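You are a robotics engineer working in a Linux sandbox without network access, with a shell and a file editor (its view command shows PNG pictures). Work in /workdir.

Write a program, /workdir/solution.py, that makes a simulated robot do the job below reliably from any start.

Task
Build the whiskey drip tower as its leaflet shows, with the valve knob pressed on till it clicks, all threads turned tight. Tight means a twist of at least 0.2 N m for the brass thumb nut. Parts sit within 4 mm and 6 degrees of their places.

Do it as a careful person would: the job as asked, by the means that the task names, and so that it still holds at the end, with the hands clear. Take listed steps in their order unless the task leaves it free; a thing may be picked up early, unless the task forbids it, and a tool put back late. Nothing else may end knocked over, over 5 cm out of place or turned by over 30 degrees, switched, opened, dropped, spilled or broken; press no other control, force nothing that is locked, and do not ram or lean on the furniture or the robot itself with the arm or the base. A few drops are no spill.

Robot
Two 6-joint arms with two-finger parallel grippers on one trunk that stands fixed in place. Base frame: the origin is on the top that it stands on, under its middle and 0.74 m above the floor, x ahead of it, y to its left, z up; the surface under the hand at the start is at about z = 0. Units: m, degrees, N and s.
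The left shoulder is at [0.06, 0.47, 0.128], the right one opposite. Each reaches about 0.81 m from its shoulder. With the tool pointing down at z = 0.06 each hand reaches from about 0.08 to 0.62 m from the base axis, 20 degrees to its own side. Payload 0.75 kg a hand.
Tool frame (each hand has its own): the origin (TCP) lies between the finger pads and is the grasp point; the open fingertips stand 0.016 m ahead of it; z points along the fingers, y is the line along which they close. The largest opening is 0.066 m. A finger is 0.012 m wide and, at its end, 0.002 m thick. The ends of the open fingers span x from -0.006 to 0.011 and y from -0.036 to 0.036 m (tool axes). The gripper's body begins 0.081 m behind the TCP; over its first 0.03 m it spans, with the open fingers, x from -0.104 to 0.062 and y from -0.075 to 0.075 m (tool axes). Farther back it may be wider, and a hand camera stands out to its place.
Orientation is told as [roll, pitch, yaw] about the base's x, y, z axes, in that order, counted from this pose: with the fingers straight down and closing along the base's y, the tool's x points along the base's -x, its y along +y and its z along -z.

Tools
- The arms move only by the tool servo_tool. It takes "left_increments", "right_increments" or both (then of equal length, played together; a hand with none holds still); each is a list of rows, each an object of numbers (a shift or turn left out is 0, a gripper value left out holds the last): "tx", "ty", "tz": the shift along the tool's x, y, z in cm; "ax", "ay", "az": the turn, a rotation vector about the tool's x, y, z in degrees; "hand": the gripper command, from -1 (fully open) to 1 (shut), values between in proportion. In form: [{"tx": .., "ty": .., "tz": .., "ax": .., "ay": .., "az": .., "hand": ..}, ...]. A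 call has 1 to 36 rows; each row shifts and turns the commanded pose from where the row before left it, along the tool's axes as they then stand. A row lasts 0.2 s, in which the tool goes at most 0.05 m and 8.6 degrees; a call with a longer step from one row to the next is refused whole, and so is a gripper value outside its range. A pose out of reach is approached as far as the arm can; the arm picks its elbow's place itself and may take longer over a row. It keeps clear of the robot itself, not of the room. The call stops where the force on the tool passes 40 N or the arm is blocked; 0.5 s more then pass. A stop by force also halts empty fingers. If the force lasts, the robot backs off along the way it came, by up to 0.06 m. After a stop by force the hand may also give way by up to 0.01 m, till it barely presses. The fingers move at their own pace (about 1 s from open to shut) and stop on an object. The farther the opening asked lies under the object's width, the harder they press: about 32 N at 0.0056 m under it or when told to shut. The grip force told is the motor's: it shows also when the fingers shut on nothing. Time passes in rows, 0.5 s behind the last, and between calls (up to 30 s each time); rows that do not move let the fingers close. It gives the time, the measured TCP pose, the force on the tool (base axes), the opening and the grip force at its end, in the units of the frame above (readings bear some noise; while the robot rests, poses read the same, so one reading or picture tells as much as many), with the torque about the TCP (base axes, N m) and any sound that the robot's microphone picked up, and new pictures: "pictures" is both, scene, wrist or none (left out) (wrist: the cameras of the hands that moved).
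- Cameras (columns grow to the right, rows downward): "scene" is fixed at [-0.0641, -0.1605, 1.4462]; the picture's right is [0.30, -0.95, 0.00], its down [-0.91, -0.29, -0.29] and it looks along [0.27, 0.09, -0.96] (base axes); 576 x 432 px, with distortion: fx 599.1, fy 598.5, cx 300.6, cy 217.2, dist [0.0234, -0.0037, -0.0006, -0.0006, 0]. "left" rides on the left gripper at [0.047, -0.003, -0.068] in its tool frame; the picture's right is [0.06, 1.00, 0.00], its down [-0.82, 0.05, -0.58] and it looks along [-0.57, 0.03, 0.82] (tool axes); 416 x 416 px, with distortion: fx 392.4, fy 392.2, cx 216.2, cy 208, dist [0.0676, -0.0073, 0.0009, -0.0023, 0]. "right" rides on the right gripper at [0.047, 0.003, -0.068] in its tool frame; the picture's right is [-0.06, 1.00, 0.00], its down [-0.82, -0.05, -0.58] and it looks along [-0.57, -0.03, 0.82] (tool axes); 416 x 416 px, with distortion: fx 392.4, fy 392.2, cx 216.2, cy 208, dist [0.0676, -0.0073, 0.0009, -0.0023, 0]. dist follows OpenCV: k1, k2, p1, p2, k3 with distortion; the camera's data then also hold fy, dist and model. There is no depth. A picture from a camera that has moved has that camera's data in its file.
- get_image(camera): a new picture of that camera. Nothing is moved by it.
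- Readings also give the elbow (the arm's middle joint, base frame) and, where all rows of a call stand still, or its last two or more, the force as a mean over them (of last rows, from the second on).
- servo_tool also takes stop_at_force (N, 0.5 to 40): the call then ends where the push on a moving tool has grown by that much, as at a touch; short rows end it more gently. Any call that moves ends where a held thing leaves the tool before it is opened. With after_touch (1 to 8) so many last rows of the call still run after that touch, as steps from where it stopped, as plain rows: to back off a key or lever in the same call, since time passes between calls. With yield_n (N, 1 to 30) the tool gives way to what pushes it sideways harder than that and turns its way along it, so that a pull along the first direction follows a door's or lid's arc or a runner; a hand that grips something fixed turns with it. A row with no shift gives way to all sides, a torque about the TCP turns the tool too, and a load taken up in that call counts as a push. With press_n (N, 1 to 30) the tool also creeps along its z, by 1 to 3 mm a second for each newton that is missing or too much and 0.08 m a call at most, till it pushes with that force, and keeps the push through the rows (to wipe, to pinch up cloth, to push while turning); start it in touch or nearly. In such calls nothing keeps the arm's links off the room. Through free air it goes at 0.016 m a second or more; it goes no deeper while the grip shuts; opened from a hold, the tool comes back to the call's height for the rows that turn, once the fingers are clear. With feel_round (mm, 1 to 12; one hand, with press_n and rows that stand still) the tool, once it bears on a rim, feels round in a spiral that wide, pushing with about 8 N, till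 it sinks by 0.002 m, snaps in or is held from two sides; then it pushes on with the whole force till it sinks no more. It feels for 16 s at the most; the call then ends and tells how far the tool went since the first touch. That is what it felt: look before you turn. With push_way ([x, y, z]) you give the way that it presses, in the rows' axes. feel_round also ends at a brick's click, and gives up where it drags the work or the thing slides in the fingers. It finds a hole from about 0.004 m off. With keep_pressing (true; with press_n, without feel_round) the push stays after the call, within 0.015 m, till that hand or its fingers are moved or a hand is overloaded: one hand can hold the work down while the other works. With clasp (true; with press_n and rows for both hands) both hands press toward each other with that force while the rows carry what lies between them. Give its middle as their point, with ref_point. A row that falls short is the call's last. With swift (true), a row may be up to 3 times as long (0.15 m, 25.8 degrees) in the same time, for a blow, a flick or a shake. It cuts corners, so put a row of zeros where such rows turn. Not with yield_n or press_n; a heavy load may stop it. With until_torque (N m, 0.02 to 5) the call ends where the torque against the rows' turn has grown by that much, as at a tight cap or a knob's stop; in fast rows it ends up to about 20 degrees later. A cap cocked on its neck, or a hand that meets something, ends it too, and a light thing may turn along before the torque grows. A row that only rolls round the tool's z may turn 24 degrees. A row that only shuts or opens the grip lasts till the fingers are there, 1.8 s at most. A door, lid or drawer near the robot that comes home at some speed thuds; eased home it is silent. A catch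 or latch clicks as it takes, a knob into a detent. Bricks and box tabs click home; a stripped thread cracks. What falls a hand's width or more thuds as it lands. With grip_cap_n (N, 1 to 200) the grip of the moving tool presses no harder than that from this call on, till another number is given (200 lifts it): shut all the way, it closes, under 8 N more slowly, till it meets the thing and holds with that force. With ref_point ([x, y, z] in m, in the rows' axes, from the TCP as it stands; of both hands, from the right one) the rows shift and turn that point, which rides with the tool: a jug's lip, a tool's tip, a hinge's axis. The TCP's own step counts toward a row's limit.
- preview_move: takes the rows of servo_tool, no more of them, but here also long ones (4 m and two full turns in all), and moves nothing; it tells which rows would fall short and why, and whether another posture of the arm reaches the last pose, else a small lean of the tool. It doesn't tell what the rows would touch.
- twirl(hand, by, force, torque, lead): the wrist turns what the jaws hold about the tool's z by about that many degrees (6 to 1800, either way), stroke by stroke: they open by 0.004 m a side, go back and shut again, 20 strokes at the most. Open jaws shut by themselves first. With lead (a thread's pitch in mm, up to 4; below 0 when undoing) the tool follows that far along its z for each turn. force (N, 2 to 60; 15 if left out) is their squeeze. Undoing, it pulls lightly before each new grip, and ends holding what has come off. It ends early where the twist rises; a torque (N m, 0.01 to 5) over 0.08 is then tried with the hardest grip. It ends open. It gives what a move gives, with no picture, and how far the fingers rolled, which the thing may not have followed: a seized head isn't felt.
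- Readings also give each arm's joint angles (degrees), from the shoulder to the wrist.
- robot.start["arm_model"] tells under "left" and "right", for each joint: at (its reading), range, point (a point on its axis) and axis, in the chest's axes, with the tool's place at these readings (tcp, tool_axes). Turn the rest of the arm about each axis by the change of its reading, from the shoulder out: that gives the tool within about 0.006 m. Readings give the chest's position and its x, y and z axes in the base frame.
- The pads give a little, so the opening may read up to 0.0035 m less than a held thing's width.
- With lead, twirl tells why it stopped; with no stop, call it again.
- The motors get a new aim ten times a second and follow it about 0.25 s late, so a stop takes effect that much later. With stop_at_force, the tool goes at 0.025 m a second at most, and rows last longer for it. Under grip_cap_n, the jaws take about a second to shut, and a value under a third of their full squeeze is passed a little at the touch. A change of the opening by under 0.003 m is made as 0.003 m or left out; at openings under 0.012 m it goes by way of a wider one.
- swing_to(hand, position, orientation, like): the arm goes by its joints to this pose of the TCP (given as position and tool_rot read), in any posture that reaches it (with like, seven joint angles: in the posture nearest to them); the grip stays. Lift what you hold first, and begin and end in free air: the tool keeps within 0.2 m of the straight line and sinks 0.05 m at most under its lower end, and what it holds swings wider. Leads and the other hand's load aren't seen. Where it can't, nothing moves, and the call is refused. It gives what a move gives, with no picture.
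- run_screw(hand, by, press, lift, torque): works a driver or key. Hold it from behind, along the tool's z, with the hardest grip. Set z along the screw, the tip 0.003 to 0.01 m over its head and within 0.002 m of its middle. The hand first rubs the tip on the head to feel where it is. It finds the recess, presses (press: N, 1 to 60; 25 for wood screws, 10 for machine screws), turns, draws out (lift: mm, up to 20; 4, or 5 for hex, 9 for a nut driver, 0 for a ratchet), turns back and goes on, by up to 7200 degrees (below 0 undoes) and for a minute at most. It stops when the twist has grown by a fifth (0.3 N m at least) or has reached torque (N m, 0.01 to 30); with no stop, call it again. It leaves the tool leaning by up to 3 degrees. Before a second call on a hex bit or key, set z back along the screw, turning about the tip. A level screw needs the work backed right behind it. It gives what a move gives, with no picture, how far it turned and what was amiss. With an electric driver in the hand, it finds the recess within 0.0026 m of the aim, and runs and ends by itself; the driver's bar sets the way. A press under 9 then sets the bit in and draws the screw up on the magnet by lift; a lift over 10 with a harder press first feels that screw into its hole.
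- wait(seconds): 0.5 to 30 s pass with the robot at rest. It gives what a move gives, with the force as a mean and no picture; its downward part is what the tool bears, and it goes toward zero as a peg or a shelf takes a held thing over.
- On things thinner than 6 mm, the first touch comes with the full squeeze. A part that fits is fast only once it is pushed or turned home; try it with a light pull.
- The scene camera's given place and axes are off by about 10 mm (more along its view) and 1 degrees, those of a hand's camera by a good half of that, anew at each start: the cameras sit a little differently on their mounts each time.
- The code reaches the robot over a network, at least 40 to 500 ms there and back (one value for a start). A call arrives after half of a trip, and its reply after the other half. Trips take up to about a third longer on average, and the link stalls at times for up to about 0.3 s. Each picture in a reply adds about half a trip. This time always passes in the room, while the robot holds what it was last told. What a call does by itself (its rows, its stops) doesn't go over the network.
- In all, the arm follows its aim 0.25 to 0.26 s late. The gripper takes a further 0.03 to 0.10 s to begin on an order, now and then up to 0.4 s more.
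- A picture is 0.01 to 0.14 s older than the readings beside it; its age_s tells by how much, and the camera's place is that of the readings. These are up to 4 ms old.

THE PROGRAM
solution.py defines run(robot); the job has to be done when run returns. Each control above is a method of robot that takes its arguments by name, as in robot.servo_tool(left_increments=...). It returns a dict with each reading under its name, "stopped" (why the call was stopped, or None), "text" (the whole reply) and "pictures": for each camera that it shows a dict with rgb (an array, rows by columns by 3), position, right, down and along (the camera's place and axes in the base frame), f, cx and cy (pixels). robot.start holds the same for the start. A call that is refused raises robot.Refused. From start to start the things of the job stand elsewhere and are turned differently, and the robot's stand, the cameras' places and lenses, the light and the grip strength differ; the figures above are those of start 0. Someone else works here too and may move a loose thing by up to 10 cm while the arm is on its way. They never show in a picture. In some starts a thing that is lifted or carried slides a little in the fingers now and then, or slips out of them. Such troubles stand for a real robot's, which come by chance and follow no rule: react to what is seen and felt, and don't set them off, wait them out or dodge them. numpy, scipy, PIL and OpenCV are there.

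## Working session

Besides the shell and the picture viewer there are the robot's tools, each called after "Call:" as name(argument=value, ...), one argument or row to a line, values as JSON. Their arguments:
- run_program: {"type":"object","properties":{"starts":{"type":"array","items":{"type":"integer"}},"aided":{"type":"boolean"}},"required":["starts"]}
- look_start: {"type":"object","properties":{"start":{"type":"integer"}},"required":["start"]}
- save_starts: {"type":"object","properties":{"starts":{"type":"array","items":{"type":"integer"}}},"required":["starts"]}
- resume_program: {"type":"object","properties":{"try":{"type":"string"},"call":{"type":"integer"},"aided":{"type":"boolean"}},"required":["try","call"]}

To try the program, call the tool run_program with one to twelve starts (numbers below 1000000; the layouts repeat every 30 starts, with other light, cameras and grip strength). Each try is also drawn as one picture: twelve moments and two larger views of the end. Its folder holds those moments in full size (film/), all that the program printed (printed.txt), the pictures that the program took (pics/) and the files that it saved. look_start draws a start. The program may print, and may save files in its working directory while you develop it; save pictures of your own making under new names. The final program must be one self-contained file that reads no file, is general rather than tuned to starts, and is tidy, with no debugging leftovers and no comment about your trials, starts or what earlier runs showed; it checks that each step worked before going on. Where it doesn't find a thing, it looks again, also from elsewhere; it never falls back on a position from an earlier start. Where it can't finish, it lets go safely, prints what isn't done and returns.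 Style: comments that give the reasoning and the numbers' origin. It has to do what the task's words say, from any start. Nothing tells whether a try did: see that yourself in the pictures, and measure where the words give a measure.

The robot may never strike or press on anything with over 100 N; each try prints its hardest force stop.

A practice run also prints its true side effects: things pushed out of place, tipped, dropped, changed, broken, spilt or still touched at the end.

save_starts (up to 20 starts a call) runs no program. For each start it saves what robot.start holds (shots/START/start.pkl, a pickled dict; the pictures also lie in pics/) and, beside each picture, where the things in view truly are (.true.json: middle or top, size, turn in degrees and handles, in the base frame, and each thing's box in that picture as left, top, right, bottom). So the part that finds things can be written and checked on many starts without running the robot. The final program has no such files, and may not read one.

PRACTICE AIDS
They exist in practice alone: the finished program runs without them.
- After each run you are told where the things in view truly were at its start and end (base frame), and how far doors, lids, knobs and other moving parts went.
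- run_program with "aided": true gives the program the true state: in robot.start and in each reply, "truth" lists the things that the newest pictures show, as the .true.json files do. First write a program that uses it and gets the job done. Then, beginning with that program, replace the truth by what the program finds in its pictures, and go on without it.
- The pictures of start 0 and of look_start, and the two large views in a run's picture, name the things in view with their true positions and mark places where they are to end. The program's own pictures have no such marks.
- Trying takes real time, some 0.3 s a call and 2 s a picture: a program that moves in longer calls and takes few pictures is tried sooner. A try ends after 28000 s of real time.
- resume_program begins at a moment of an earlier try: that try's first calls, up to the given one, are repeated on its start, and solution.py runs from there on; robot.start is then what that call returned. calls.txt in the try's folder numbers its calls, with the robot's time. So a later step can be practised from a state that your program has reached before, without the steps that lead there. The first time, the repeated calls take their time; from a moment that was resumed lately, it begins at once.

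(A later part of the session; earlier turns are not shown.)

```bash
cd /workdir; cat src/a_*.py src/b_*.py
```

```text
import copy
import functools
import itertools
import math

import cv2
import numpy as np
from scipy import linalg, ndimage, optimize
from scipy.sparse import csgraph
from scipy.spatial.transform import Rotation

MM = 0.001
DEG = math.pi / 180
UP = np.array([0.0, 0.0, 1.0])


class Trouble(Exception):
    """A step went wrong; the caller may look again and have another go."""


class NoWay(Trouble):
    """No free way or grasp was found."""


class Stopped(Trouble):
    """The robot ended a move early: by force, by torque, or because the load left the hand."""


# ---------------------------------------------------------------- geometry

def turn(axis, angle):
    """Rotation matrices about coordinate axis 0, 1 or 2, for one angle or an array of them."""
    angle = np.asarray(angle, float)
    i, j = (axis + 1) % 3, (axis + 2) % 3
    matrix = np.zeros(angle.shape + (3, 3))
    matrix[..., axis, axis] = 1
    matrix[..., i, i] = matrix[..., j, j] = np.cos(angle)
    matrix[..., j, i] = np.sin(angle)
    matrix[..., i, j] = -np.sin(angle)
    return matrix


def frame(position=(0, 0, 0), rotation=np.eye(3)):
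    """4 x 4 poses from positions and rotation matrices (both may be stacks)."""
    position, rotation = np.asarray(position, float), np.asarray(rotation, float)
    pose = np.zeros(np.broadcast_shapes(position.shape[:-1], rotation.shape[:-2]) + (4, 4))
    pose[..., :3, :3] = rotation
    pose[..., :3, 3] = position
    pose[..., 3, 3] = 1
    return pose


def turn_pose(yaw):
    return frame(rotation=turn(2, yaw))


def inverse(pose):
    rotation = np.swapaxes(pose[..., :3, :3], -1, -2)
    return frame(-(rotation @ pose[..., :3, 3:])[..., 0], rotation)


def nudge(six):
    """The pose made of a shift (first three numbers) and a rotation vector."""
    return frame(six[:3], cv2.Rodrigues(np.array(six[3:6], float))[0])


def rotation_vector(rotation):
    return Rotation.from_matrix(rotation).as_rotvec()


def carry(pose, points):
    """Points given in a pose's own axes, in the axes that the pose is given in."""
    return np.asarray(points, float) @ np.swapaxes(pose[..., :3, :3], -1, -2) + (
        pose[..., None, :3, 3] if pose.ndim > 2 else pose[:3, 3])


def raised(pose, height):
    return frame((0, 0, height)) @ pose


def length(vectors):
    return np.linalg.norm(vectors, axis=-1)


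def unit(vectors):
    return vectors / np.maximum(length(vectors), 1e-12)[..., None]


def wrap(angle):
    return (angle + math.pi) % (2 * math.pi) - math.pi


def tilt_of(pose):
    return math.acos(np.clip(pose[2, 2], -1, 1))


def yaw_of(pose):
    return math.atan2(pose[1, 0], pose[0, 0])


def leaning(heading, lean):
    """Tool axes with the fingers closing level and leaning from straight down toward `heading`.

    A positive lean has the hand's camera on top, a negative one has it underneath.
    """
    return turn(2, heading) @ turn(1, math.pi - np.asarray(lean)) @ turn(2, math.pi)


def upright_to(axis):
    """The rotation that tips z onto `axis` by the shortest way."""
    axis = unit(np.asarray(axis, float))
    hinge = np.array([-axis[1], axis[0], 0.0])
    hinge = unit(hinge) if length(hinge) > 1e-9 else np.array([1.0, 0.0, 0.0])
    return cv2.Rodrigues(hinge * math.acos(np.clip(axis[2], -1, 1)))[0]


def between(start, end, step, swing):
    """Poses on the straight way from `start` to `end` (both included), at most `step` and `swing` apart."""
    shift, spin = end[:3, 3] - start[:3, 3], rotation_vector(start[:3, :3].T @ end[:3, :3])
    share = np.linspace(0, 1, 2 + int(max(length(shift) / step, length(spin) / swing)))[:, None]
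    return frame(start[:3, 3] + share * shift, start[:3, :3] @ Rotation.from_rotvec(share * spin).as_matrix())


# ---------------------------------------------------------------- the arms

# Link lengths and joint ranges are those of robot.start["arm_model"], unwound to all joints at zero.
UPPER_ARM = np.array([0.05955, 0.0, 0.3])
FOREARM, HAND = 0.3, 0.1997
FULL_REACH = 0.601      # from shoulder to wrist, with the elbow at the end of the range below
# The ranges keep some degrees off the stops, off the stretched elbow (11 degrees) and off the
# straight wrist, where the robot's own solver could jump to another posture.
JOINT_LOW = np.array([-170, -95, 26, -165, 14, -171]) * DEG
JOINT_HIGH = np.array([170, 66, 172, 165, 122, 171]) * DEG
RUN_UP = np.array([0.6, 1.6, 1.4, 0.9, 1.0, 0.8]) * DEG     # enough to take each joint out of its sticking
STIFFNESS = np.array([70.0, 60.0, 70.0, 28.0, 28.0, 10.0])  # N m per radian: torque read over how far a joint trails
OPEN = 0.066


def deadband(joints):
    """How far each joint's command has to lead before friction lets it follow.

    Measured by coming to the same posture from both sides. The shoulder's grows with the arm's weight on it.
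    """
    elbow_reach = (turn(1, joints[1]) @ UPPER_ARM)[0]
    return np.array([0.14, np.clip(0.52 + 1.75 * elbow_reach, 0.25, 0.92), 0.36, 0.15, 0.2, 0.13]) * DEG


class Arm:
    """One arm: its true kinematics (found by calibration) and its moves in joint space."""

    def __init__(self, link, name):
        self.link, self.name = link, name
        self.side = 1.0 if name == "right" else -1.0
        self.shoulder = np.array([0.06, -0.47 * self.side, 0.128])
        self.offset = np.zeros(6)       # true joint angles less the read ones
        self.base = np.eye(4)           # small error in the place of the whole arm
        self.told_mount = inverse(self.read_pose()) @ told_camera(link.reading["pictures"][name])
        self.mount = self.told_mount    # the camera's true place in the tool's axes
        self.aim = self.joints          # the joints' command, leaving aside what holds up the arm's weight
        # The last pose arrived at, the way each joint came to it, and the trim of the aim that it took.
        self.goal, self.sense, self.trim = self.tool, np.zeros(6), np.zeros(6)
        self.opening = OPEN             # the room that the fingers take up
        self.load = None                # the part in the hand
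        self.hold = np.eye(4)           # its pose in the tool's axes
        self.grasp = None               # and how it was taken

    def chain(self, joints):
        """Elbow, wrist and tool pose of the ideal arm."""
        q = np.moveaxis(np.asarray(joints, float), -1, 0)
        axes = turn(2, self.side * q[0]) @ turn(1, q[1])
        elbow = self.shoulder + axes @ UPPER_ARM
        axes = axes @ turn(1, q[2])
        wrist = elbow + FOREARM * axes[..., 2]
        axes = axes @ turn(2, self.side * q[3]) @ turn(1, q[4]) @ turn(2, self.side * q[5])
        return elbow, wrist, frame(wrist + HAND * axes[..., 2], axes)

    def unchain(self, pose):
        """Joints of the ideal arm for a tool pose, elbow up; NaN where it is out of reach."""
        reach = pose[..., :3, 3] - HAND * pose[..., :3, 2] - self.shoulder
        upper, crook = length(UPPER_ARM), math.atan2(UPPER_ARM[0], UPPER_ARM[2])
        cosine = ((reach ** 2).sum(-1) - upper ** 2 - FOREARM ** 2) / (2 * upper * FOREARM)
        bend = np.arccos(np.where(abs(cosine) <= 1, cosine, np.nan))
        waist = np.arctan2(reach[..., 1], reach[..., 0])
        lift = (np.arctan2(length(reach[..., :2]), reach[..., 2]) - crook
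                - np.arctan2(FOREARM * np.sin(bend), upper + FOREARM * np.cos(bend)))
        rest = np.swapaxes(turn(2, waist) @ turn(1, lift + bend + crook), -1, -2) @ pose[..., :3, :3]
        return np.stack([self.side * waist, lift, bend + crook,
                         self.side * np.arctan2(rest[..., 1, 2], rest[..., 0, 2]),
                         np.arccos(np.clip(rest[..., 2, 2], -1, 1)),
                         self.side * np.arctan2(rest[..., 2, 1], -rest[..., 2, 0])], -1)

    def tool_at(self, joints):
        return self.base @ self.chain(joints + self.offset)[2]

    def joints_for(self, pose):
        return self.unchain(inverse(self.base) @ pose) - self.offset

    @staticmethod
    def in_range(joints, slack=0.0):
        """Whether postures keep to the ranges, with the block on the gripper off the forearm and the wrist off
        the waist's axis, where the waist's angle would be left to chance."""
        _, lift, elbow, _, bend, roll = np.moveaxis(joints, -1, 0)
        outward = turn(1, lift)[..., 0, :] @ UPPER_ARM + FOREARM * np.sin(lift + elbow)
        return (((joints > JOINT_LOW - slack) & (joints < JOINT_HIGH + slack)).all(-1) & (outward > 0.08 - 0.3 * slack)
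                & (bend < 102 * DEG + np.maximum(abs(roll) - 35 * DEG, 0) / 2 + slack))

    def read_pose(self):
        reading = self.link.reading
        angles = Rotation.from_euler("xyz", reading[self.name + "_tool_rot"], degrees=True)
        return frame(reading[self.name + "_position"], angles.as_matrix() @ np.diag([-1.0, 1.0, -1.0]))

    def finer_joints(self, pose):
        """The pose is told more finely than the joint angles, so take them from it where that agrees."""
        told = np.delete(self.link.reading[self.name + "_joint angles"], 2) * DEG
        joints = self.unchain(pose)
        return joints if (abs(joints - told) < 0.5 * DEG).all() else told

    @property
    def joints(self):
        return self.finer_joints(self.read_pose())

    @property
    def tool(self):
        return self.tool_at(self.joints)

    @property
    def width(self):
        return self.link.reading[self.name + "_grip_width"]

    @property
    def holding(self):
        """Whether the fingers stand as they should on the load; the pads give by up to 3.5 mm."""
        return self.load is not None and -4.5 * MM < self.width - self.grasp.width < 2 * MM

    @property
    def force(self):
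        return np.array(self.link.reading[self.name + "_wrist_force"])

    def play(self, aims, **options):
        """Commands joint aims, one a row, counted on from the last aim."""
        poses, rows = self.chain(np.vstack([self.aim, aims]))[2], []
        for start, end in zip(poses, poses[1:]):
            # A row may go 0.05 m and turn 8.6 degrees.
            pieces = between(start, end, 0.048, 8.4 * DEG)
            for step in inverse(pieces[:-1]) @ pieces[1:]:
                values = np.r_[step[:3, 3] * 100, rotation_vector(step[:3, :3]) / DEG]
                rows.append(dict(zip(("tx", "ty", "tz", "ax", "ay", "az"), map(float, values))))
        for first in range(0, len(rows), 36):
            reading = self.link.call("servo_tool", **{self.name + "_increments": rows[first:first + 36]}, **options)
            if reading["stopped"]:
                self.stay()
                raise Stopped("the %s arm was stopped: %s" % (self.name, reading["stopped"]))
        self.aim = np.array(aims[-1])
        track(self) #D

    @staticmethod
    def led(path, here, sense):
        """Aims for waypoints, with each joint led by its deadband in the sense (-1 to 1) that it last moved in."""
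        aims = []
        for joints in path:
            moving = abs(joints - here) > 0.03 * DEG
            sense = np.where(moving, np.sign(joints - here), sense)
            here = np.where(moving, joints, here)
            aims.append(joints + sense * deadband(joints))
        return np.array(aims)

    def follow(self, path, **options):
        """Goes through joint waypoints. Any lag beyond the deadband is put down to sag and made up for."""
        here = self.joints
        sense = np.clip((self.aim - here) / deadband(here), -1, 1)
        self.aim = here + sense * deadband(here)
        self.play(self.led(path, here, sense), **options)

    def paced(self, corners, step=0.03, swing=6 * DEG):
        """Waypoints along a polyline in joint space, eased in and out so that the arm does not overshoot."""
        corners = np.vstack([self.joints, corners])
        fine = np.vstack([np.linspace(a, b, 2 + int(abs(b - a).max() / DEG))[1:]
                          for a, b in zip(corners, corners[1:])])
        fine = np.vstack([corners[0], fine])
        poses = self.chain(fine)[2]
        steps = inverse(poses[:-1]) @ poses[1:]
        effort = np.maximum(length(steps[:, :3, 3]) / step, length(rotation_vector(steps[:, :3, :3])) / swing)
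        effort = np.r_[0, np.cumsum(np.maximum(effort, abs(np.diff(fine, axis=0)).max(1) / (12 * DEG)) + 1e-9)]
        speeds = np.ones(math.ceil(effort[-1] + 0.9) + (effort[-1] > 1))
        speeds[0] = 0.6
        speeds[-1] = 0.3
        if len(speeds) > 2:
            speeds[-2] = 0.7
        marks = np.cumsum(speeds) / speeds.sum() * effort[-1]
        return np.stack([np.interp(marks, effort, column) for column in fine.T], -1)

    def straight(self, goal):
        """Joint waypoints that keep the tool on the straight way to a pose."""
        return self.joints_for(between(self.tool, goal, 0.01, 3 * DEG)[1:])

    def glide(self, goal, step=0.02, **options):
        """Moves the tool straight to a pose."""
        path = self.straight(goal)
        if not self.in_range(path, 3.5 * DEG).all() or abs(np.diff(np.vstack([self.joints, path]), axis=0)).max() > 1:
            raise NoWay("the %s arm cannot follow a straight way" % self.name)
        self.follow(self.paced(path, step), **options)

    def arrive(self, goal, way, tolerance=0.7 * MM):
        """Brings the tool to rest at a pose, ready to go on along `way`.

        Friction stops a joint short by an amount that is hard to foresee but, to half a millimetre, the same
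        after the same run-up. So the run-up is repeated, with the aim trimmed by the mean of what was missed.
        """
        end, start = self.joints_for(np.array([goal, frame(-0.014 * way) @ goal]))
        if not self.in_range(np.array([start, end]), 3 * DEG).all():
            raise NoWay("the %s arm cannot get there" % self.name)
        sense = np.where(end > start, 1, -1)
        first = start - sense * np.maximum(RUN_UP - abs(end - start), 0)
        trim = lead = sense * deadband(end)
        ramp = np.vstack([first - 2 * lead, np.linspace(first, end, 7)])
        self.follow(self.paced([first], 0.02))
        for gain in (0.8, 0.55, 0.4, 0.3):
            self.play(ramp + trim)
            miss = goal[:3, 3] - self.tool[:3, 3]
            say('      arrive', miss / MM) #D
            trim = trim + (0.9 if length(miss) > 2.5 * MM else gain) * (end - self.joints)
            if length(miss - way * (miss @ way)) < tolerance and abs(miss @ way) < 3 * tolerance:
                break
        # After a run-up each joint trails its command by just the deadband, which ties the aim to the joints again.
        self.trim = (end + trim - self.aim) / 2 + self.joints - end
        self.aim, self.goal, self.sense = self.joints + lead, goal, sense

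    def go_through(self, poses, trim, **options):
        """Goes on from the last arrival, which is about the first of the poses, while the trim changes to `trim`."""
        path = self.joints_for(poses)
        if not self.in_range(path, 4 * DEG).all():
            raise NoWay("the %s arm cannot go on" % self.name)
        aims = self.led(path[1:], path[0], self.sense)
        self.play(aims + np.linspace(self.trim, trim, len(aims)), **options)
        self.goal, self.sense, self.trim = poses[-1], np.sign(aims[-1] - path[-1]), trim

    def go_on(self, goal, step=0.008, **options):
        """Goes straight on from the last arrival with the same trim."""
        self.go_through(between(self.goal, goal, step, 5 * DEG), self.trim, **options)
        say('      go_on', (goal[:3, 3] - self.tool[:3, 3]) / MM, 'F', self.force) #D

    def better_trim(self):
        """The trim that would make up for about half of what the last move has missed its goal by."""
        return self.trim + 0.6 * (self.joints_for(self.goal) - self.joints)

    def stay(self):
        """Takes the tool's present pose as the last arrival, after the robot has moved it by its own feeling."""
        self.aim, self.goal = self.joints, self.tool
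        self.trim = -self.sense * deadband(self.aim)

    def press(self, way, force, rows=4, **options):
        """Lets the robot creep along `way` until it pushes with a force."""
        before = self.tool #D
        reading = self.link.call("servo_tool", **{self.name + "_increments": [{"tz": 0.0}] * rows}, press_n=force,
                                 push_way=[float(part) for part in way @ self.tool[:3, :3]], **options)
        say('      press', (self.tool[:3, 3] - before[:3, 3]) / MM, 'F', self.force) #D
        self.stay()
        return reading

    def bear_down(self, force, point):
        """Pushes straight down at a point that rides with the tool.

        The arm is far stiffer along the hand than across it, so aiming lower would push sideways as much as down.
        Instead each joint is wound up like a spring, by the torque that the force asks of it.
        """
        here = self.joints
        moved = carry(self.tool_at(here + 1e-4 * np.eye(6)) @ inverse(self.tool), [point])[:, 0]
        wind = -force * (moved[:, 2] - point[2]) / 1e-4 / STIFFNESS
        self.play(np.linspace(self.aim, here + wind + np.clip(3 * wind, -deadband(here), deadband(here)), 6)[1:])

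    def grip(self, opening, **options):
        """Sets the fingers to an opening; 0 shuts them on whatever lies between."""
        hand = float(np.clip(1 - 2 * opening / OPEN, -1, 1))
        self.link.call("servo_tool", **{self.name + "_increments": [{"hand": hand}]}, **options)
        self.opening = self.width

    def look(self):
        picture = self.link.robot.get_image(camera=self.name)["pictures"][self.name]
        joints = self.finer_joints(told_camera(picture) @ inverse(self.told_mount))
        return View(picture, self, joints)


class Link:
    """The robot and its latest readings."""

    def __init__(self, robot):
        self.robot, self.reading, self.clicks = robot, robot.start, 0

    def call(self, control, **arguments):
        try:
            self.reading = getattr(self.robot, control)(**arguments)
        except self.robot.Refused as refusal:
            raise Trouble("%s was refused: %s" % (control, refusal))
        note(self.reading) #D
        self.clicks += any("heard" in line and "click" in line for line in self.reading["text"].splitlines())
        return self.reading
```

```bash
cd /workdir; cat src/g_shape.py src/h_parts.py src/m_plan.py
```

```text
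# ---------------------------------------------------------------- the shapes of the parts

class Shape:
    """A part's form in its own axes (origin in the middle of its underside), given in millimetres.

    `turned` lists (x, y, outline) of round pieces; an outline is a closed loop of (radius, height) that
    runs outward along the underside, up the outside and back. `plate` is (low corner, high corner) of a
    flat piece, and `bores` lists (x, y, radius) of the holes through it. `shade` gives the least and the
    greatest (brightness, redness) that it shows, in log colours counted from those of the table.
    """

    GRAIN = 0.25 * MM

    def __init__(self, name, shade, outline=None, turned=(), plate=None, bores=(), glassy=False):
        self.name, self.shade, self.glassy = name, np.array(shade), glassy
        self.turned = [(np.array([x, y, 0]) * MM, np.array(loop, float) * MM)
                       for x, y, loop in ([(0, 0, outline)] if outline else turned)]
        self.plate = None if plate is None else np.array(plate, float) * MM
        self.bores = np.array(bores, float).reshape(-1, 3) * MM
        self.round = plate is None
        self.height = max([loop[:, 1].max() for _, loop in self.turned] + ([] if self.round else [self.plate[1, 2]]))
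        self.radius = self.turned[0][1][:, 0].max() if self.round else length(self.plate[1, :2])
        self.middle = np.array([0, 0, self.height / 2])
        self.sections = []
        for _, loop in self.turned:
            section = np.zeros((loop.max(0) / self.GRAIN + 3).astype(int)[::-1], np.uint8)
            self.sections.append(cv2.fillPoly(section, [np.round(loop / self.GRAIN).astype(np.int32)], 1) > 0)
        self.creases = self.find_creases()

    def find_creases(self):
        """Points, directions and outward normals along all sharp edges."""
        found = []

        def circle(centre, radius, height, outward):
            angle = np.linspace(0, 2 * math.pi, int(np.clip(radius / (0.5 * MM), 14, 48)), endpoint=False)
            ray = np.c_[np.cos(angle), np.sin(angle), 0 * angle]
            found.append((centre + radius * ray + height * UP, np.cross(UP, ray), outward[0] * ray + outward[1] * UP))

        for centre, loop in self.turned:
            ways = unit(np.roll(loop, -1, 0) - loop)
            for (radius, height), way in zip(loop, unit(ways + np.roll(ways, 1, 0))):
                if radius > 0:
                    circle(centre, radius, height, (way[1], -way[0]))
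        if not self.round:
            for level, side in zip(self.plate[:, 2], (-0.7, 0.7)):
                for x, y, radius in self.bores:
                    circle(np.array([x, y, 0]), radius, level, (-0.7, side))
                corners = np.array([(self.plate[i, 0], self.plate[j, 1], level)
                                    for i, j in ((0, 0), (1, 0), (1, 1), (0, 1))])
                for start, end in zip(corners, np.roll(corners, -1, 0)):
                    way = np.tile(unit(end - start), (24, 1))
                    found.append((np.linspace(start, end, 26)[1:-1], way, 0.7 * np.cross(way, UP) + side * UP))
        return [np.vstack(column) for column in zip(*found)]

    def bands(self):
        """(centre, radius, bottom, top) of stacked cylinders that enclose the round pieces."""
        bands = []
        for centre, loop in self.turned:
            for start, end in zip(loop, np.roll(loop, -1, 0)):
                if end[1] > start[1]:
                    marks = np.linspace(start, end, 2 + int(abs(end[0] - start[0]) / (6 * MM)))
                    bands += [(centre, max(a[0], b[0]), a[1], b[1]) for a, b in zip(marks, marks[1:])]
        return bands

    def solids(self, pose):
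        return [drum(pose @ frame(centre), *size) for centre, *size in self.bands] + (
            [] if self.round else [block(pose, *self.plate)])

    def skin(self):
        """Points all over the outside, about a centimetre apart."""
        if not self.round:
            x, y = np.meshgrid(*(np.linspace(low, high, 12) for low, high in self.plate.T[:2]))
            return np.c_[x.ravel(), y.ravel(), np.full(x.size, self.plate[:, 2].mean())]
        return np.array([(radius * math.cos(angle), radius * math.sin(angle), height)
                         for _, radius, bottom, top in self.bands
                         for height in np.linspace(bottom, top, 2 + int((top - bottom) / 0.016))
                         for angle in np.linspace(0, 2 * math.pi, 4 + int(radius / 0.004), endpoint=False)])

    def balls(self, pose):
        return np.c_[carry(pose, self.skin), np.full(len(self.skin), 2 * MM)]

    def contains(self, points):
        inside = np.zeros(points.shape[:-1], bool)
        for (centre, _), section in zip(self.turned, self.sections):
            radius = np.hypot(points[..., 0] - centre[0], points[..., 1] - centre[1])
            inside |= section[np.clip(np.round(points[..., 2] / self.GRAIN), -1, section.shape[0] - 1).astype(int),
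                              np.minimum(np.round(radius / self.GRAIN), section.shape[1] - 1).astype(int)]
        if not self.round:
            solid = ((points > self.plate[0]) & (points < self.plate[1])).all(-1)
            for x, y, radius in self.bores:
                solid &= np.hypot(points[..., 0] - x, points[..., 1] - y) > radius
            inside |= solid
        return inside

    def edges(self, eye):
        """Points and directions of the creases and outlines seen from `eye`, and which are seen directly."""
        found = [self.creases]
        for centre, loop in self.turned:
            to_eye = eye - centre
            for start, end in zip(loop, np.roll(loop, -1, 0)):
                run = end - start
                if run[1] < 2.5 * MM:
                    continue
                # A wall's outline lies where its normal is square to the line of sight.
                cosine = (start[0] + run[0] / run[1] * (to_eye[2] - start[1])) / (length(to_eye[:2]) + 1e-9)
                if abs(cosine) > 0.98:
                    continue
                count = int(np.clip(length(run) / (3.5 * MM), 2, 70))
                along = start + (np.arange(count)[:, None] + 0.5) / count * run
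                for angle in math.atan2(to_eye[1], to_eye[0]) + np.array([-1, 1]) * math.acos(cosine):
                    ray = np.array([math.cos(angle), math.sin(angle), 0])
                    way = np.tile(unit(run[0] * ray + run[1] * UP), (count, 1))
                    found.append((centre + along[:, :1] * ray + along[:, 1:] * UP, way, np.tile(ray, (count, 1))))
        points, ways, outward = (np.vstack(column) for column in zip(*found))
        steps = np.arange(0.5, min(2 * self.radius + self.height, 0.09) / MM, 1.8)[:, None, None] * MM
        direct = ~self.contains(points + 0.6 * MM * outward + steps * unit(eye - points)).any(0)
        shown = direct | self.glassy
        return points[shown], ways[shown], direct[shown]


class Part:
    def __init__(self, shape, pose):
        self.shape, self.pose = shape, pose
        self.fitted = False     # whether it is in its place in the tower
        self.astray = False     # whether it has left the place where it was last known

    @property
    def middle(self):
        return carry(self.pose, self.shape.middle)


def tube(bore, outer, height, bevel):
    return [(bore + bevel, 0), (outer, 0), (outer, height), (bore + bevel, height), (bore, height - bevel), (bore, bevel)]


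# Forms and shades are as measured in close pictures of the parts.
PALE, RED, BLACK = ((-0.5, -2), (2, -0.08)), ((-1.2, 0.22), (0.1, 2)), ((-3, -1), (-0.3, 0.15))
WOODEN, WALNUT = ((-0.55, -0.2), (0.35, 0.25)), ((-0.8, -0.35), (-0.12, 0.08))
BRASS, STEEL = ((-0.8, -0.2), (1, 2)), ((-0.5, -0.6), (0.4, 0.05))
ROD_PLACES = [(0, 55), (-55, -40), (55, -40)]
FOOT = Shape("tower foot", PALE, plate=((-90, -75, 0), (90, 85, 18)),
             turned=[(0, 0, [(29.5, 18), (33, 18), (33, 24), (29.5, 24)])]
             + [(x, y, [(0, 18), (4, 18), (4, 247), (2.8, 250), (0, 250)]) for x, y in ROD_PLACES])
DECK = Shape("walnut tower deck", WALNUT, plate=((-68, -54, 0), (68, 69, 8)),
             bores=[(0, 0, 24.6)] + [(x, y, 5) for x, y in ROD_PLACES])
FLASK = Shape("catch flask", PALE, [(0, 0), (28, 0), (28, 34), (14.8, 54), (14.8, 68), (12.2, 68), (12.2, 53.5),
                                    (25.4, 33.5), (25.4, 3), (0, 3)], glassy=True)
JAR = Shape("clear spice jar", PALE, [(2, 0), (5, 0), (23.7, 13), (23.7, 22), (29, 22), (29, 70), (26, 70), (26, 26),
                                      (2.8, 26)], glassy=True)
TANK = Shape("amber whiskey tank", RED, [(2, 0), (5, 0), (23.7, 13), (23.7, 22), (29, 22), (29, 82), (26.3, 82),
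                                         (26, 26), (4, 26)], glassy=True)
FILTER = Shape("stem filter", PALE, [(0, 0), (24.7, 0), (24.7, 4), (6, 4), (6, 76.5), (4.6, 78), (0, 78)])
BASKET = Shape("spice basket", RED, [(7, 0), (24.7, 0), (24.7, 56), (21.4, 56), (21.4, 4), (7, 4)])
SPREADER = Shape("drip spreader", PALE, [(6.5, 0), (27, 0), (27, 4), (12, 4), (12, 16), (6.5, 16)])
VALVE = Shape("valve rod", STEEL, [(0, 0), (3, 0), (3, 9), (6, 9), (6, 80), (5, 81), (3.5, 81), (3.5, 90), (2.7, 91),
                                   (0, 91)])
LID = Shape("tank lid", WOODEN, [(6.6, 0), (25.3, 0), (25.3, 7), (29, 7), (29, 19), (6.6, 19)])
SHORT = Shape("short copper spacer", RED, tube(4.5, 8, 88, 0.8))
LONG = Shape("long black spacer", BLACK, tube(4.5, 8, 108, 0.8))
NUT = Shape("brass thumb nut", BRASS, [(4.6, 0), (7.5, 0), (7.5, 5.2), (12.8, 5.2), (12.8, 15), (4.6, 15)])
KNOB = Shape("black valve knob", BLACK, [(4, 0), (11, 0), (11, 14), (9, 17), (0, 17), (0, 10), (4, 10)])
STAND = Shape("ring stand", WOODEN, [(24.5, 0), (29.5, 0), (29.5, 23), (24.5, 23)])
HELD_VALVE = Shape("valve rod in its holder", STEEL, [(0, 0), (9, 0), (9, 13), (6, 13), (6, 83), (5, 84), (3.5, 84),
                                                      (3.5, 93), (2.7, 94), (0, 94)])
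HOLDER = Shape("valve rod's holder", WOODEN, [(3.5, 0), (9, 0), (9, 13), (3.5, 13)])
TRAY = Shape("tray", WOODEN, plate=((-150, -150, 0), (150, 150, 8)))
KIT = [STAND] * 2 + [DECK] * 2 + [SHORT, LONG, NUT] * 3 + [
    FLASK, JAR, FILTER, BASKET, SPREADER, TANK, HELD_VALVE, LID, KNOB]


# ---------------------------------------------------------------- choosing a grasp

class Grasp:
    """A way to hold a part: the pads close on `width` at `point` (part's axes, mm), `ahead` of the TCP."""

    def __init__(self, point, heading, lean, width, ahead, cost, play):
        self.tool = frame(np.array(point) * MM, leaning(heading * DEG, lean * DEG)) @ frame((0, 0, -ahead * MM))
        self.width, self.lean, self.cost = width * MM, lean, cost
        self.opening = min(OPEN, self.width + play * MM)


def grasps(*grips, steepest=80, plays=(15,)):
    """Grasps at all leans for grips given as (point, heading, width, ahead, cost); the fingers open `plays` wider."""
    leans = [side * lean for lean in (8, 16, 24, 31, 38, 44, 50, 57, 64, 72, 80) for side in (1, -1) if lean <= steepest]
    return [Grasp(point, heading, lean, width, ahead, cost + ((abs(lean) - 45) / 35) ** 2 + (15 - play) / 6, play)
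            for point, heading, width, ahead, cost in grips for lean in leans for play in plays]


def across(width, height, ahead, cost=0.0):
    return (0, 0, height), 0, width, ahead, cost


# Squat parts go between the very fingertips, whose lowest corner is then about 8 mm under the given height.
# A deck is taken by the web between its big hole and an edge.
GRASPS = {
    FLASK: grasps(across(29.6, 63, 10), across(56, 24, 9, 1)),
    SHORT: grasps(across(16, 76, 6), across(16, 62, 6, 0.2), across(16, 46, 6, 0.6), across(16, 62, 12.5, 2)),
    LONG: grasps(across(16, 96, 6), across(16, 80, 6), across(16, 62, 6, 0.2), across(16, 46, 6, 0.6),
                 across(16, 72, 12.5, 2)),
    DECK: grasps(*[(point, heading + back, width, 13, 0) for back in (0, 180) for point, heading, width in (
        ((0, -39.3, 7), 0, 29.4), ((0, 46.8, 7), 0, 44.4), ((46.3, 0, 7), 90, 43.4), ((-46.3, 0, 7), 90, 43.4))],
        steepest=50),
    JAR: grasps(across(58, 61, 9), across(58, 48, 8, 0.2)),
    FILTER: grasps(across(12, 69, 9), across(12, 58, 8, 0.3), across(12, 58, 12, 1.5), across(12, 42, 11, 2)),
    BASKET: grasps(across(49.4, 49.5, 11)),
    SPREADER: grasps(across(24, 13.5, 12), plays=(15, 8)),
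    NUT: grasps(across(25.6, 10.5, 11), across(25.6, 15, 12, 1.5), plays=(15, 8)),
    TANK: grasps(across(58, 72, 9), across(58, 58, 8, 0.2)),
    VALVE: grasps(across(12, 77, 10)),
    LID: grasps(across(58, 16.5, 12)),
    KNOB: grasps(across(22, 10.5, 11), across(22, 15, 12, 1.5), plays=(15, 8)),
}
SPINS = turn_pose(np.arange(0, 360, 7.5) * DEG)


def tools_at(pose, shape, choices):
    """Tool poses (grasps x turns) for a part at a pose; a round part may be taken from any side."""
    if shape.round and tilt_of(pose) > 5 * DEG:
        # The turns count from the one that has the fingers closing level.
        pose = pose @ turn_pose(math.atan2(pose[2, 1], pose[2, 0]))
    return pose @ (SPINS if shape.round else SPINS[:1]) @ np.array([grasp.tool for grasp in choices])[:, None]


def course_cost(room, arm, courses, openings, without, cost=None):
    """The worst crowding over several stacks of tool poses (grasps x turns), skipping what is ruled out already."""
    joints = [arm.joints_for(tools) for tools in courses]
    cost = np.zeros(joints[0].shape[:-1]) if cost is None else cost.copy()
    for before, after in zip(joints[:1] + joints, joints):
        cost[~arm.in_range(after) | (abs(after - before).max(-1) > 70 * DEG)] = np.inf
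    for postures in joints:
        for opening in np.unique(openings):
            left = np.isfinite(cost) & (openings == opening)[:, None]
            if left.any():
                cost[left] = np.maximum(cost[left], room.crowding(arm, postures[left], opening, without))
    return cost


class Place:
    """Where a load is put: its pose, how far over that it comes near something, and how far it is left to fall."""

    def __init__(self, pose, entry=0.0, fall=0.0, final=False):
        self.pose, self.entry, self.fall, self.final = pose, entry, fall, final


class Plan:
    def __init__(self, cost=np.inf, part=None, arm=None, grasp=None, place=None):
        self.cost, self.part, self.arm, self.grasp, self.place = cost, part, arm, grasp, place


def cheapest(plans):
    return min(plans, key=lambda plan: plan.cost, default=Plan())


LIFT = 0.04         # takes a part out of a stand or holder, and over the small parts around it
RUN_IN = 0.045      # the straight last piece of the way to a grasp


class Planner(Bench):
    def lift_for(self, part, pose):
        """How far a part is taken straight up; one that is caught on the tower goes up until it is off it."""
        stem = [each.pose[2, 3] + each.shape.height for each in self.room.known()
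                if each.fitted and distances(carry(pose, [(0, 0, 0), *part.shape.bores * (1, 1, 0)]), each.shape.solids(
                    each.pose)).min() < 0]
        return max([LIFT] + [top + 0.015 - pose[2, 3] for top in stem])

    def pick_costs(self, arm, part, pose, choices):
        tools = tools_at(pose, part.shape, choices)
        courses = [tools, tools @ frame((0, 0, -0.02)), tools @ frame((0, 0, -RUN_IN))]
        openings = np.array([grasp.opening for grasp in choices])
        cost = course_cost(self.room, arm, courses, openings, [part])
        courses = [raised(tools, share * self.lift_for(part, pose)) for share in (0, 0.5, 1)]
        return tools, course_cost(self.room, arm, courses, openings, [part], cost)

    def place_costs(self, arm, part, place, choices):
        tools = tools_at(place.pose, part.shape, choices)
        widths = np.array([grasp.width for grasp in choices])
        cost = course_cost(self.room, arm, [raised(tools, place.fall)], np.minimum(widths + 8 * MM, OPEN), [part])
        top = place.entry + 0.026
        heights = np.linspace(place.fall, top, 2 + int((top - place.fall) / 0.015))
        return tools, course_cost(self.room, arm, [raised(tools, height) for height in heights], widths, [part], cost)

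    def free_places(self, part, count=7):
        """Roomy spots, well apart, where a part can be put down for a while; a pointed one goes into a ring stand."""
        others = [each for each in self.room.parts if each is not part and not each.astray]
        places = []
        if part.shape in (JAR, TANK):
            places = [Place(raised(stand.pose, 1 * MM), 0.022) for stand in others if stand.shape is STAND and all(
                length((each.middle - stand.middle)[:2]) > 0.057 for each in others if each.shape.round and each is not stand)]
        spots = np.array([(x, y, 0) for x in np.arange(0.1, 0.6, 0.02) for y in np.arange(-0.45, 0.46, 0.02)])
        trays = [block(tray.pose, (-0.15, -0.15, -1), (0.15, 0.15, 1)) for tray in others if tray.shape is TRAY]
        off_trays = distances(spots, trays)
        spots[off_trays < 0, 2] = TRAY_TOP
        solids = self.room.fixed[1:] + self.room.pegs + [solid for each in others if each.shape is not TRAY
                                        for solid in each.shape.solids(each.pose)]
        room = distances(spots + np.array([0.012, 0.06])[:, None, None] * UP, solids).min(0) - part.shape.radius
        worth = np.minimum(room, 0.07) - 0.05 * length(spots - (0.28, 0, 0))
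        worth[(room < 0.015) | ((off_trays > -0.6 * part.shape.radius) & (off_trays < part.shape.radius + 0.012))] = -1
        while len(places) < count and worth.max() > -1:
            spot = spots[worth.argmax()]
            worth[length(spots - spot) < 0.1] = -1
            yaws = [0] if part.shape.round else yaw_of(self.foot.pose) + np.arange(4) * math.pi / 2
            places += [Place(frame(spot, turn(2, yaw))) for yaw in yaws]
        return places

    def plan_with(self, part, place, picks, endings):
        choices = GRASPS[part.shape]
        costs = {arm: picks[arm] + endings[arm] + [grasp.cost for grasp in choices] for arm in self.arms}
        return cheapest(Plan(cost.min(), part, arm, choices[cost.argmin()], place) for arm, cost in costs.items())

    def choose(self, step):
        """The best first move toward a step: to the seat, or to a spot from which the part can be taken better."""
        loose = [part for part in self.room.parts if part.shape is step.shape and not part.fitted]
        choices = GRASPS[step.shape]

        def picks(part, pose):
            return {arm: self.pick_costs(arm, part, pose, choices)[1].min(1) for arm in self.arms}

        def endings(place):
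            return {arm: self.place_costs(arm, loose[0], place, choices)[1].min(1) for arm in self.arms}

        starts, spots, best = {part: picks(part, part.pose) for part in loose}, None, Plan()
        # Letting a part slide down the last piece counts against a plan, as does putting it down in between.
        for fall, penalty in ((0, 0), (0.012, 2), (0.03, 5), (0.06, 9), (0.1, 14)):
            if fall > step.entry - 0.01 and fall or best.cost < penalty + 2:
                break
            seat = Place(self.seat_of(step), step.clear, fall, final=True)
            ending = {arm: cost + penalty for arm, cost in endings(seat).items()}
            best = cheapest([best] + [self.plan_with(part, seat, starts[part], ending) for part in loose])
            if best.cost > min(cost.min() for cost in ending.values()) + 4:
                spots = spots or [(spot, picks(loose[0], spot.pose), endings(spot)) for spot in self.free_places(loose[0])]
                for spot, again, setting in spots:
                    onward = self.plan_with(loose[0], seat, again, ending).cost + 1
                    best = cheapest([best] + [self.plan_with(part, spot, starts[part], {
                        arm: cost + onward for arm, cost in setting.items()}) for part in loose])
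        if not np.isfinite(best.cost):
            raise NoWay("no grasp suits the %s" % step.shape.name)
        return best

    def seat_of(self, step):
        return self.foot.pose @ frame(step.spot)

    def best_tool(self, arm, place):
        """The tool's pose and its cost with the load, as it is held, at a place."""
        held = copy.copy(arm.grasp)
        held.tool = inverse(arm.hold)
        tools, cost = self.place_costs(arm, arm.load, place, [held])
        return tools[0, cost.argmin()], cost.min()
```

```bash
cd /workdir; cat src/n_act.py
```

```text
# ---------------------------------------------------------------- taking and fitting parts

HOVER = 12 * MM     # how far over the first possible touch a part is lined up


class Step:
    """Where a part goes: on or into `onto`, at `spot` (mm, the foot's axes), first meeting it with its underside at
    the height `entry`, and being in the open above the height `clear`."""

    def __init__(self, shape, onto, spot, height, entry, clear=None):
        self.shape, self.onto, self.spot = shape, onto, np.array([*spot, height]) * MM
        self.entry, self.clear = (entry - height) * MM, ((clear or entry) - height) * MM


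def seen_well(guess, share=0.66):
    """A part that is there shows about three quarters of its edges, and one of glass under half; asks a share of that."""
    return guess.score > share * (0.45 if guess.shape.glassy else 0.76)


class Fitter(Planner):
    def __init__(self, robot):
        super().__init__(robot)
        self.placed = {}    # for each step, the part that was put there

    def fitted(self, shape):
        """The highest part of a shape in the tower."""
        return max((part for part in self.room.parts if part.shape is shape and part.fitted),
                   key=lambda part: part.pose[2, 3])

    def hiding(self, *shown):
        """What may stand between a camera and the given parts."""
        solids = [solid for part in self.room.known() if part not in shown and not part.shape.glassy
                  for solid in part.shape.solids(part.pose)]
        return solids + [solid for arm in self.arms if arm.load for solid in arm_solids(arm, arm.joints)[:6]]

    def refit(self, part, views, shift):
        """Takes a part's pose from pictures; it has to show in the newest one."""
        hiding = self.hiding(part)
        guess = fit([Guess(part.shape, part.pose, shift, 5 * DEG, hiding=hiding)], views)[0]
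        newest = fit([Guess(part.shape, guess.pose, 0.7 * MM, DEG, hiding=hiding)], views[-1:], (1.2, 0.8))[0]
        say('   refit', (guess.pose[:3, 3] - part.pose[:3, 3]) / MM, 'z %.1f' % (guess.pose[2, 3] / MM), 'tilt %.1f' % (tilt_of(guess.pose) / DEG), 'score %.2f %.2f' % (guess.score, newest.score)) #D
        shot('refit', views, [guess]) #D
        if not seen_well(newest, 0.48):
            part.astray = True
            raise Trouble("the %s is not where it was" % part.shape.name)
        part.pose = settled(part.shape, guess.pose)

    def pick(self, plan):
        arm, part, grasp = plan.arm, plan.part, plan.grasp

        def best_tool():
            tools, cost = self.pick_costs(arm, part, part.pose, [grasp])
            if not np.isfinite(cost.min()):
                raise NoWay("the grasp chosen does not suit the %s as it lies" % part.shape.name)
            return tools[0, cost.argmin()]

        # The first look is from some 45 degrees off the one that the hand will have just before it takes the part.
        sight = (best_tool() @ arm.mount)[:3, 2]
        arm.grip(OPEN)
        first = self.look_at(arm, part.middle, (0.18, 0.24) if part.shape.round else (0.26, 0.32), (40, 55, 75),
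                             without=[part], prefer=lambda _, sights: 3 * (sights @ sight - 0.7) ** 2)
        views = [first] if first else []
        if views:
            self.refit(part, views, 2 * MM)
        relative = inverse(part.pose) @ best_tool()
        arm.grip(grasp.opening)
        self.room.travel(arm, arm.joints_for(part.pose @ relative @ frame((0, 0, -RUN_IN))))
        self.refit(part, views + [arm.look()], 2 * MM)
        tool = part.pose @ relative
        arm.arrive(tool @ frame((0, 0, -0.028)), tool[:3, 2])
        # From here until it is in the hand, a trouble may well have pushed the part.
        part.astray = True
        arm.go_on(tool, stop_at_force=25)
        if length(arm.tool[:3, 3] - tool[:3, 3]) > 3.5 * MM:
            arm.arrive(tool, tool[:3, 2], 1.2 * MM)
        arm.grip(0)
        say('   gripped %.1f' % (arm.width / MM), arm.link.reading[arm.name + '_grip_force'], (arm.tool[:3, 3] - tool[:3, 3]) / MM) #D
        # The pads bring the part to their middle, and square to them.
        middle = carry(inverse(relative), (0, 0, 0.01))
        slide = (carry(inverse(arm.tool) @ part.pose, middle) - carry(inverse(relative), middle)) * (1, 0, 1)
        arm.load, arm.grasp, arm.hold = part, grasp, frame(slide) @ inverse(relative)
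        part.astray = False
        if not arm.holding:
            raise Trouble("the fingers did not close on the %s as they should" % part.shape.name)
        if part.shape is DECK and 0.015 < part.pose[2, 3] < 0.025:
            self.room.pegs.append(block(part.pose, DECK.plate[0] - 0.02 * UP, DECK.plate[1] - 0.012 * UP))
        arm.glide(raised(arm.tool, self.lift_for(part, part.pose)))

    def in_hand(self, arm):
        """Finds how the load sits; it may have slid along the pads and swung about their axis."""
        if not arm.holding:
            raise Trouble("the %s has left the hand" % arm.load.shape.name)
        view = arm.look()
        grip = frame((0, 0, 0.01))

        def tried(swing, shift, twist, blur):
            pose = view.tool @ grip @ frame(rotation=turn(1, swing)) @ inverse(grip) @ arm.hold
            return fit([Guess(arm.load.shape, pose, (shift, 0.8 * MM, shift), (DEG, twist, DEG), view.tool[:3, :3],
                              focus=((view.tool @ grip)[:3, 3], 1))], [view], blur)[0]

        # One picture tells little of a swing, so the load is taken to have moved only if that fits clearly better.
        best = tried(0, 1 * MM, 0.4 * DEG, (3, 1.5, 0.8))
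        kept = best.score
        for swings in ([0], np.arange(-75, 76, 10) * DEG):
            for swing in swings:
                guess = tried(swing, 3 * MM, 5 * DEG, (0, 6, 3, 1.5, 0.8))
                if guess.score > max(best.score, kept + 0.06) and seen_well(guess, 0.5):
                    best = guess
            if seen_well(best, 0.8):
                break
        change = inverse(view.tool) @ best.pose @ inverse(arm.hold) #D
        say('   in hand', carry(change, (0, 0, 0.01)) / MM - (0, 0, 10), rotation_vector(change[:3, :3]) / DEG, 'score %.2f %.2f' % (kept, best.score)) #D
        shot('hand', [view], [best], (view.tool @ grip)[:3, 3]) #D
        if seen_well(best, 0.4):
            arm.hold = inverse(view.tool) @ best.pose

    def tool_over(self, arm, seat, near):
        """The tool's pose with its load at `seat`; a round load is turned so that the tool stands about as in `near`."""
        if arm.load.shape.round:
            wanted = (inverse(seat) @ near)[:3, 1]
            got = inverse(arm.hold)[:3, 1]
            seat = seat @ turn_pose(math.atan2(wanted[1], wanted[0]) - math.atan2(got[1], got[0]))
        return seat @ inverse(arm.hold)

    def bring(self, arm, place):
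        """Carries the load to above a place; gives the tool's pose with it there."""
        for last in (False, True):
            near, cost = self.best_tool(arm, place)
            if not np.isfinite(cost):
                raise NoWay("the %s cannot be put there as it is held" % arm.load.shape.name)
            above = raised(near, place.entry + 0.026)
            if not last or length(above[:3, 3] - arm.tool[:3, 3]) > 0.02:
                self.room.travel(arm, arm.joints_for(above))
            if not last:
                self.in_hand(arm)
        return near

    def measure(self, arm, step):
        """Finds the load and what it goes onto in the same pictures.

        Gives the seat as this arm finds it, or None if the load is not in the hand as was thought.
        """
        onto, load, other = self.fitted(step.onto), arm.load, self.other(arm)
        for last in (False, True):
            seat = self.seat_of(step)
            point = seat[:3, 3] + step.clear * UP
            others = self.watch(other, point + 0.008 * UP, [load], (0.16, 0.2, 0.25) if load.shape.round else (0.22, 0.28))
            own = arm.look()
            held = Guess(load.shape, own.tool @ arm.hold, 1.5 * MM, 2 * DEG, hiding=self.hiding(load))
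            cover = [] if load.shape.glassy else load.shape.solids(held.pose)
            target = Guess(onto.shape, onto.pose, (1.5 * MM, 1.5 * MM, 0.8 * MM), (0.2 * DEG, 0.2 * DEG, 0.5 * DEG),
                           hiding=self.hiding(onto) + cover, focus=(point, 0.045 if load.shape.round else 0.1))
            fit([held, target], [own] + others, slack=[0] + [2 * MM] * len(others))
            found = target.pose @ inverse(onto.pose) @ seat
            shift = carry(found, step.clear * UP) - point
            say('   measure: load-entry', (held.pose[:3, 3] - point - shift) / MM, 'tilt', held.pose[:2, 2] / DEG, 'seat moved', shift / MM, 'scores %.2f %.2f' % (held.score, target.score), [round(yaw_of(v.pose[:, [2, 0, 1]]) / DEG) for v in [own] + others], '' if load.shape.round else 'yaw %.2f' % (wrap(yaw_of(held.pose) - yaw_of(found)) / DEG)) #D
            shot('measure', fit.views, [held, target], point) #D
            if seen_well(held, 0.6):
                arm.hold = inverse(own.tool) @ held.pose
            if last or seen_well(target, 0.5) and length(shift[:2]) < 2.8 * MM:
                break
            self.find_tower(other)
        self.park(other)
        if not seen_well(target, 0.4) and onto is not self.foot:
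            onto.fitted, onto.astray = False, True
            raise Trouble("the %s does not show in its place" % onto.shape.name)
        if not seen_well(held, 0.6):
            return None
        # What it goes onto may lean a little, but the load is offered upright.
        return frame(seat[:3, 3] + shift, turn(2, yaw_of(found))) if seen_well(target, 0.4) else seat

    def height_over(self, arm, seat):
        return (arm.tool @ arm.hold)[2, 3] - seat[2, 3]

    def thread(self, arm, step, place):
        """Lines the load up over its place and starts it on; gives the seat as this arm finds it."""
        for tries in range(4):
            near = self.bring(arm, place)
            arm.arrive(raised(self.tool_over(arm, place.pose, near), step.clear + HOVER), -UP, 1.5 * MM)
            seat = self.measure(arm, step)
            if seat is None:
                continue
            place.pose, goal = seat, self.tool_over(arm, seat, near)
            if step.clear > step.entry:
                arm.glide(raised(goal, step.clear + HOVER))
            arm.arrive(raised(goal, step.entry + 4 * MM), -UP)
            arm.go_on(raised(goal, max(step.entry - 9 * MM, 0)), 0.003)
            # Feeling round can drag the tower along, so it is kept for when plain pushing has failed twice.
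            pushes = [{"force": 4}, {"force": 8}] + [{"force": 6, "feel_round": 3}] * (tries > 0)
            while (missed := self.height_over(arm, seat) > step.entry - 3 * MM) and pushes:
                arm.press(-UP, rows=3, **pushes.pop(0))
            if not missed:
                return seat
            self.lift_off(arm, step)
        raise Trouble("the %s does not go on" % step.shape.name)

    def lift_off(self, arm, step):
        """Takes a load straight up until it is in the open."""
        arm.glide(raised(arm.tool, max(step.clear + 0.02 - self.height_over(arm, self.seat_of(step)), 0.01)))

    def lower(self, arm, seat, fall):
        """Takes a started load down to `fall` over its seat, in pieces, so that a jam is noticed before it is forced;
        tells whether it got there."""
        def left():
            return self.height_over(arm, seat) - fall

        forces = [4, 4, 7, 7, 10]
        while forces and (before := left()) > (5 * MM if fall else 9 * MM):
            arm.go_on(raised(arm.goal, -min(before - 2 * MM, 0.015)))
            if left() > max(before - 4 * MM, 5 * MM):
                arm.press(-UP, forces.pop(0), 2)
                if left() > before - 4 * MM:
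                    self.in_hand(arm)
        for force in () if fall else (4, 8):
            arm.press(-UP, force)
            if left() < 2.5 * MM:
                break
        say('   lowered to %.1f' % (left() / MM)) #D
        return left() < (6 * MM if fall else 3.5 * MM)

    def withdraw(self, arm):
        """Takes an empty hand away from what is between or next to its fingers, in straight pieces, into the open."""
        for _ in range(4):
            tool = arm.tool
            back = -unit(tool[:3, 2] * (1, 1, 0))
            goals = [frame(0.04 * unit(way)) @ tool for way in (-tool[:3, 2], UP, UP - tool[:3, 2], back, back + 0.3 * UP)]
            gaps = [self.room.gaps(arm, arm.joints_for(between(tool, goal, 5 * MM, DEG)[1:])) for goal in goals]
            best = np.argmax([gap.min() + 0.1 * gap.mean() for gap in gaps])
            if gaps[best][-1] < self.room.gaps(arm, arm.joints) or gaps[best].min() < -0.5:
                return
            arm.glide(goals[best], 0.012)
            if gaps[best][-1] > 0.018:
                return

    def clear_away(self):
        for arm in self.arms:
            if self.room.gaps(arm, arm.joints) < 0.015:
                self.withdraw(arm)
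            self.park(arm)

    def release(self, arm):
        """Opens the fingers so that they are as far from the load as from anything else."""
        part, plays = arm.load, np.array([8, 13, 18, 26]) * MM
        part.pose = arm.tool @ arm.hold
        openings = np.minimum(arm.grasp.width + plays, OPEN)
        room = [min(self.room.gaps(arm, arm.joints, opening=opening, without=[part]), (opening - arm.grasp.width) / 2)
                + 0.05 * opening for opening in openings]
        arm.grip(openings[np.argmax(room)] if part.shape.round else openings[1])
        arm.load = None
        return part

    def put_down(self, arm, place):
        near = self.bring(arm, place)
        if tilt_of(place.pose) < DEG and arm.load.shape.height > 3 * arm.load.shape.radius:
            # A slender part topples unless it is truly upright, which only a view from the side tells.
            other = self.other(arm)
            views = self.watch(other, carry(arm.tool @ arm.hold, arm.load.shape.middle), [arm.load])
            self.park(other)
            held = Guess(arm.load.shape, arm.tool @ arm.hold, 1.5 * MM, 2 * DEG, hiding=self.hiding(arm.load))
            if seen_well(fit([held], [arm.look()] + views, slack=[0] + [2 * MM] * len(views))[0]):
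                arm.hold = inverse(arm.tool) @ held.pose
        goal = self.tool_over(arm, place.pose, near)
        arm.arrive(raised(goal, place.entry + 6 * MM), -UP, 1.2 * MM)
        arm.go_on(raised(goal, 1 * MM))
        arm.press(-UP, 2)
        part = self.release(arm)
        self.withdraw(arm)
        self.refit(part, [arm.look()], 2 * MM)

    def inspect(self, step, part, arm, seat=None):
        """Whether pictures show a part on its seat, to 3 mm and 4 degrees; if so it counts as fitted.

        If the arm has just measured the seat, one picture from where it stands may do.
        """
        views = [arm.look()] if seat is not None else []
        for closely in (False, True) if views else (True,):
            if closely:
                seat = self.seat_of(step)
                views += self.watch(arm, carry(seat, part.shape.height * UP), [part], (0.16, 0.22, 0.28), (20, 35, 55))
            guess = fit([Guess(part.shape, seat, 2 * MM, 2 * DEG, hiding=self.hiding(part))], views)[0]
            off = carry(guess.pose, part.shape.middle) - carry(seat, part.shape.middle)
            say('   inspect', off / MM, 'tilt %.1f score %.2f' % (tilt_of(guess.pose) / DEG, guess.score)) #D
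            shot('inspect', views, [guess]) #D
            # At the right height and upright, a part can only be on its seat, so sideways it is allowed the error
            # of the tower's own place as well.
            if seen_well(guess) and length(off * ((0.5, 0.5, 1) if closely else 1)) < 3 * MM and tilt_of(guess.pose) < 4 * DEG:
                part.pose, part.fitted, part.astray = self.seat_of(step), True, False
                self.placed[step] = part
                return True
        return False
```

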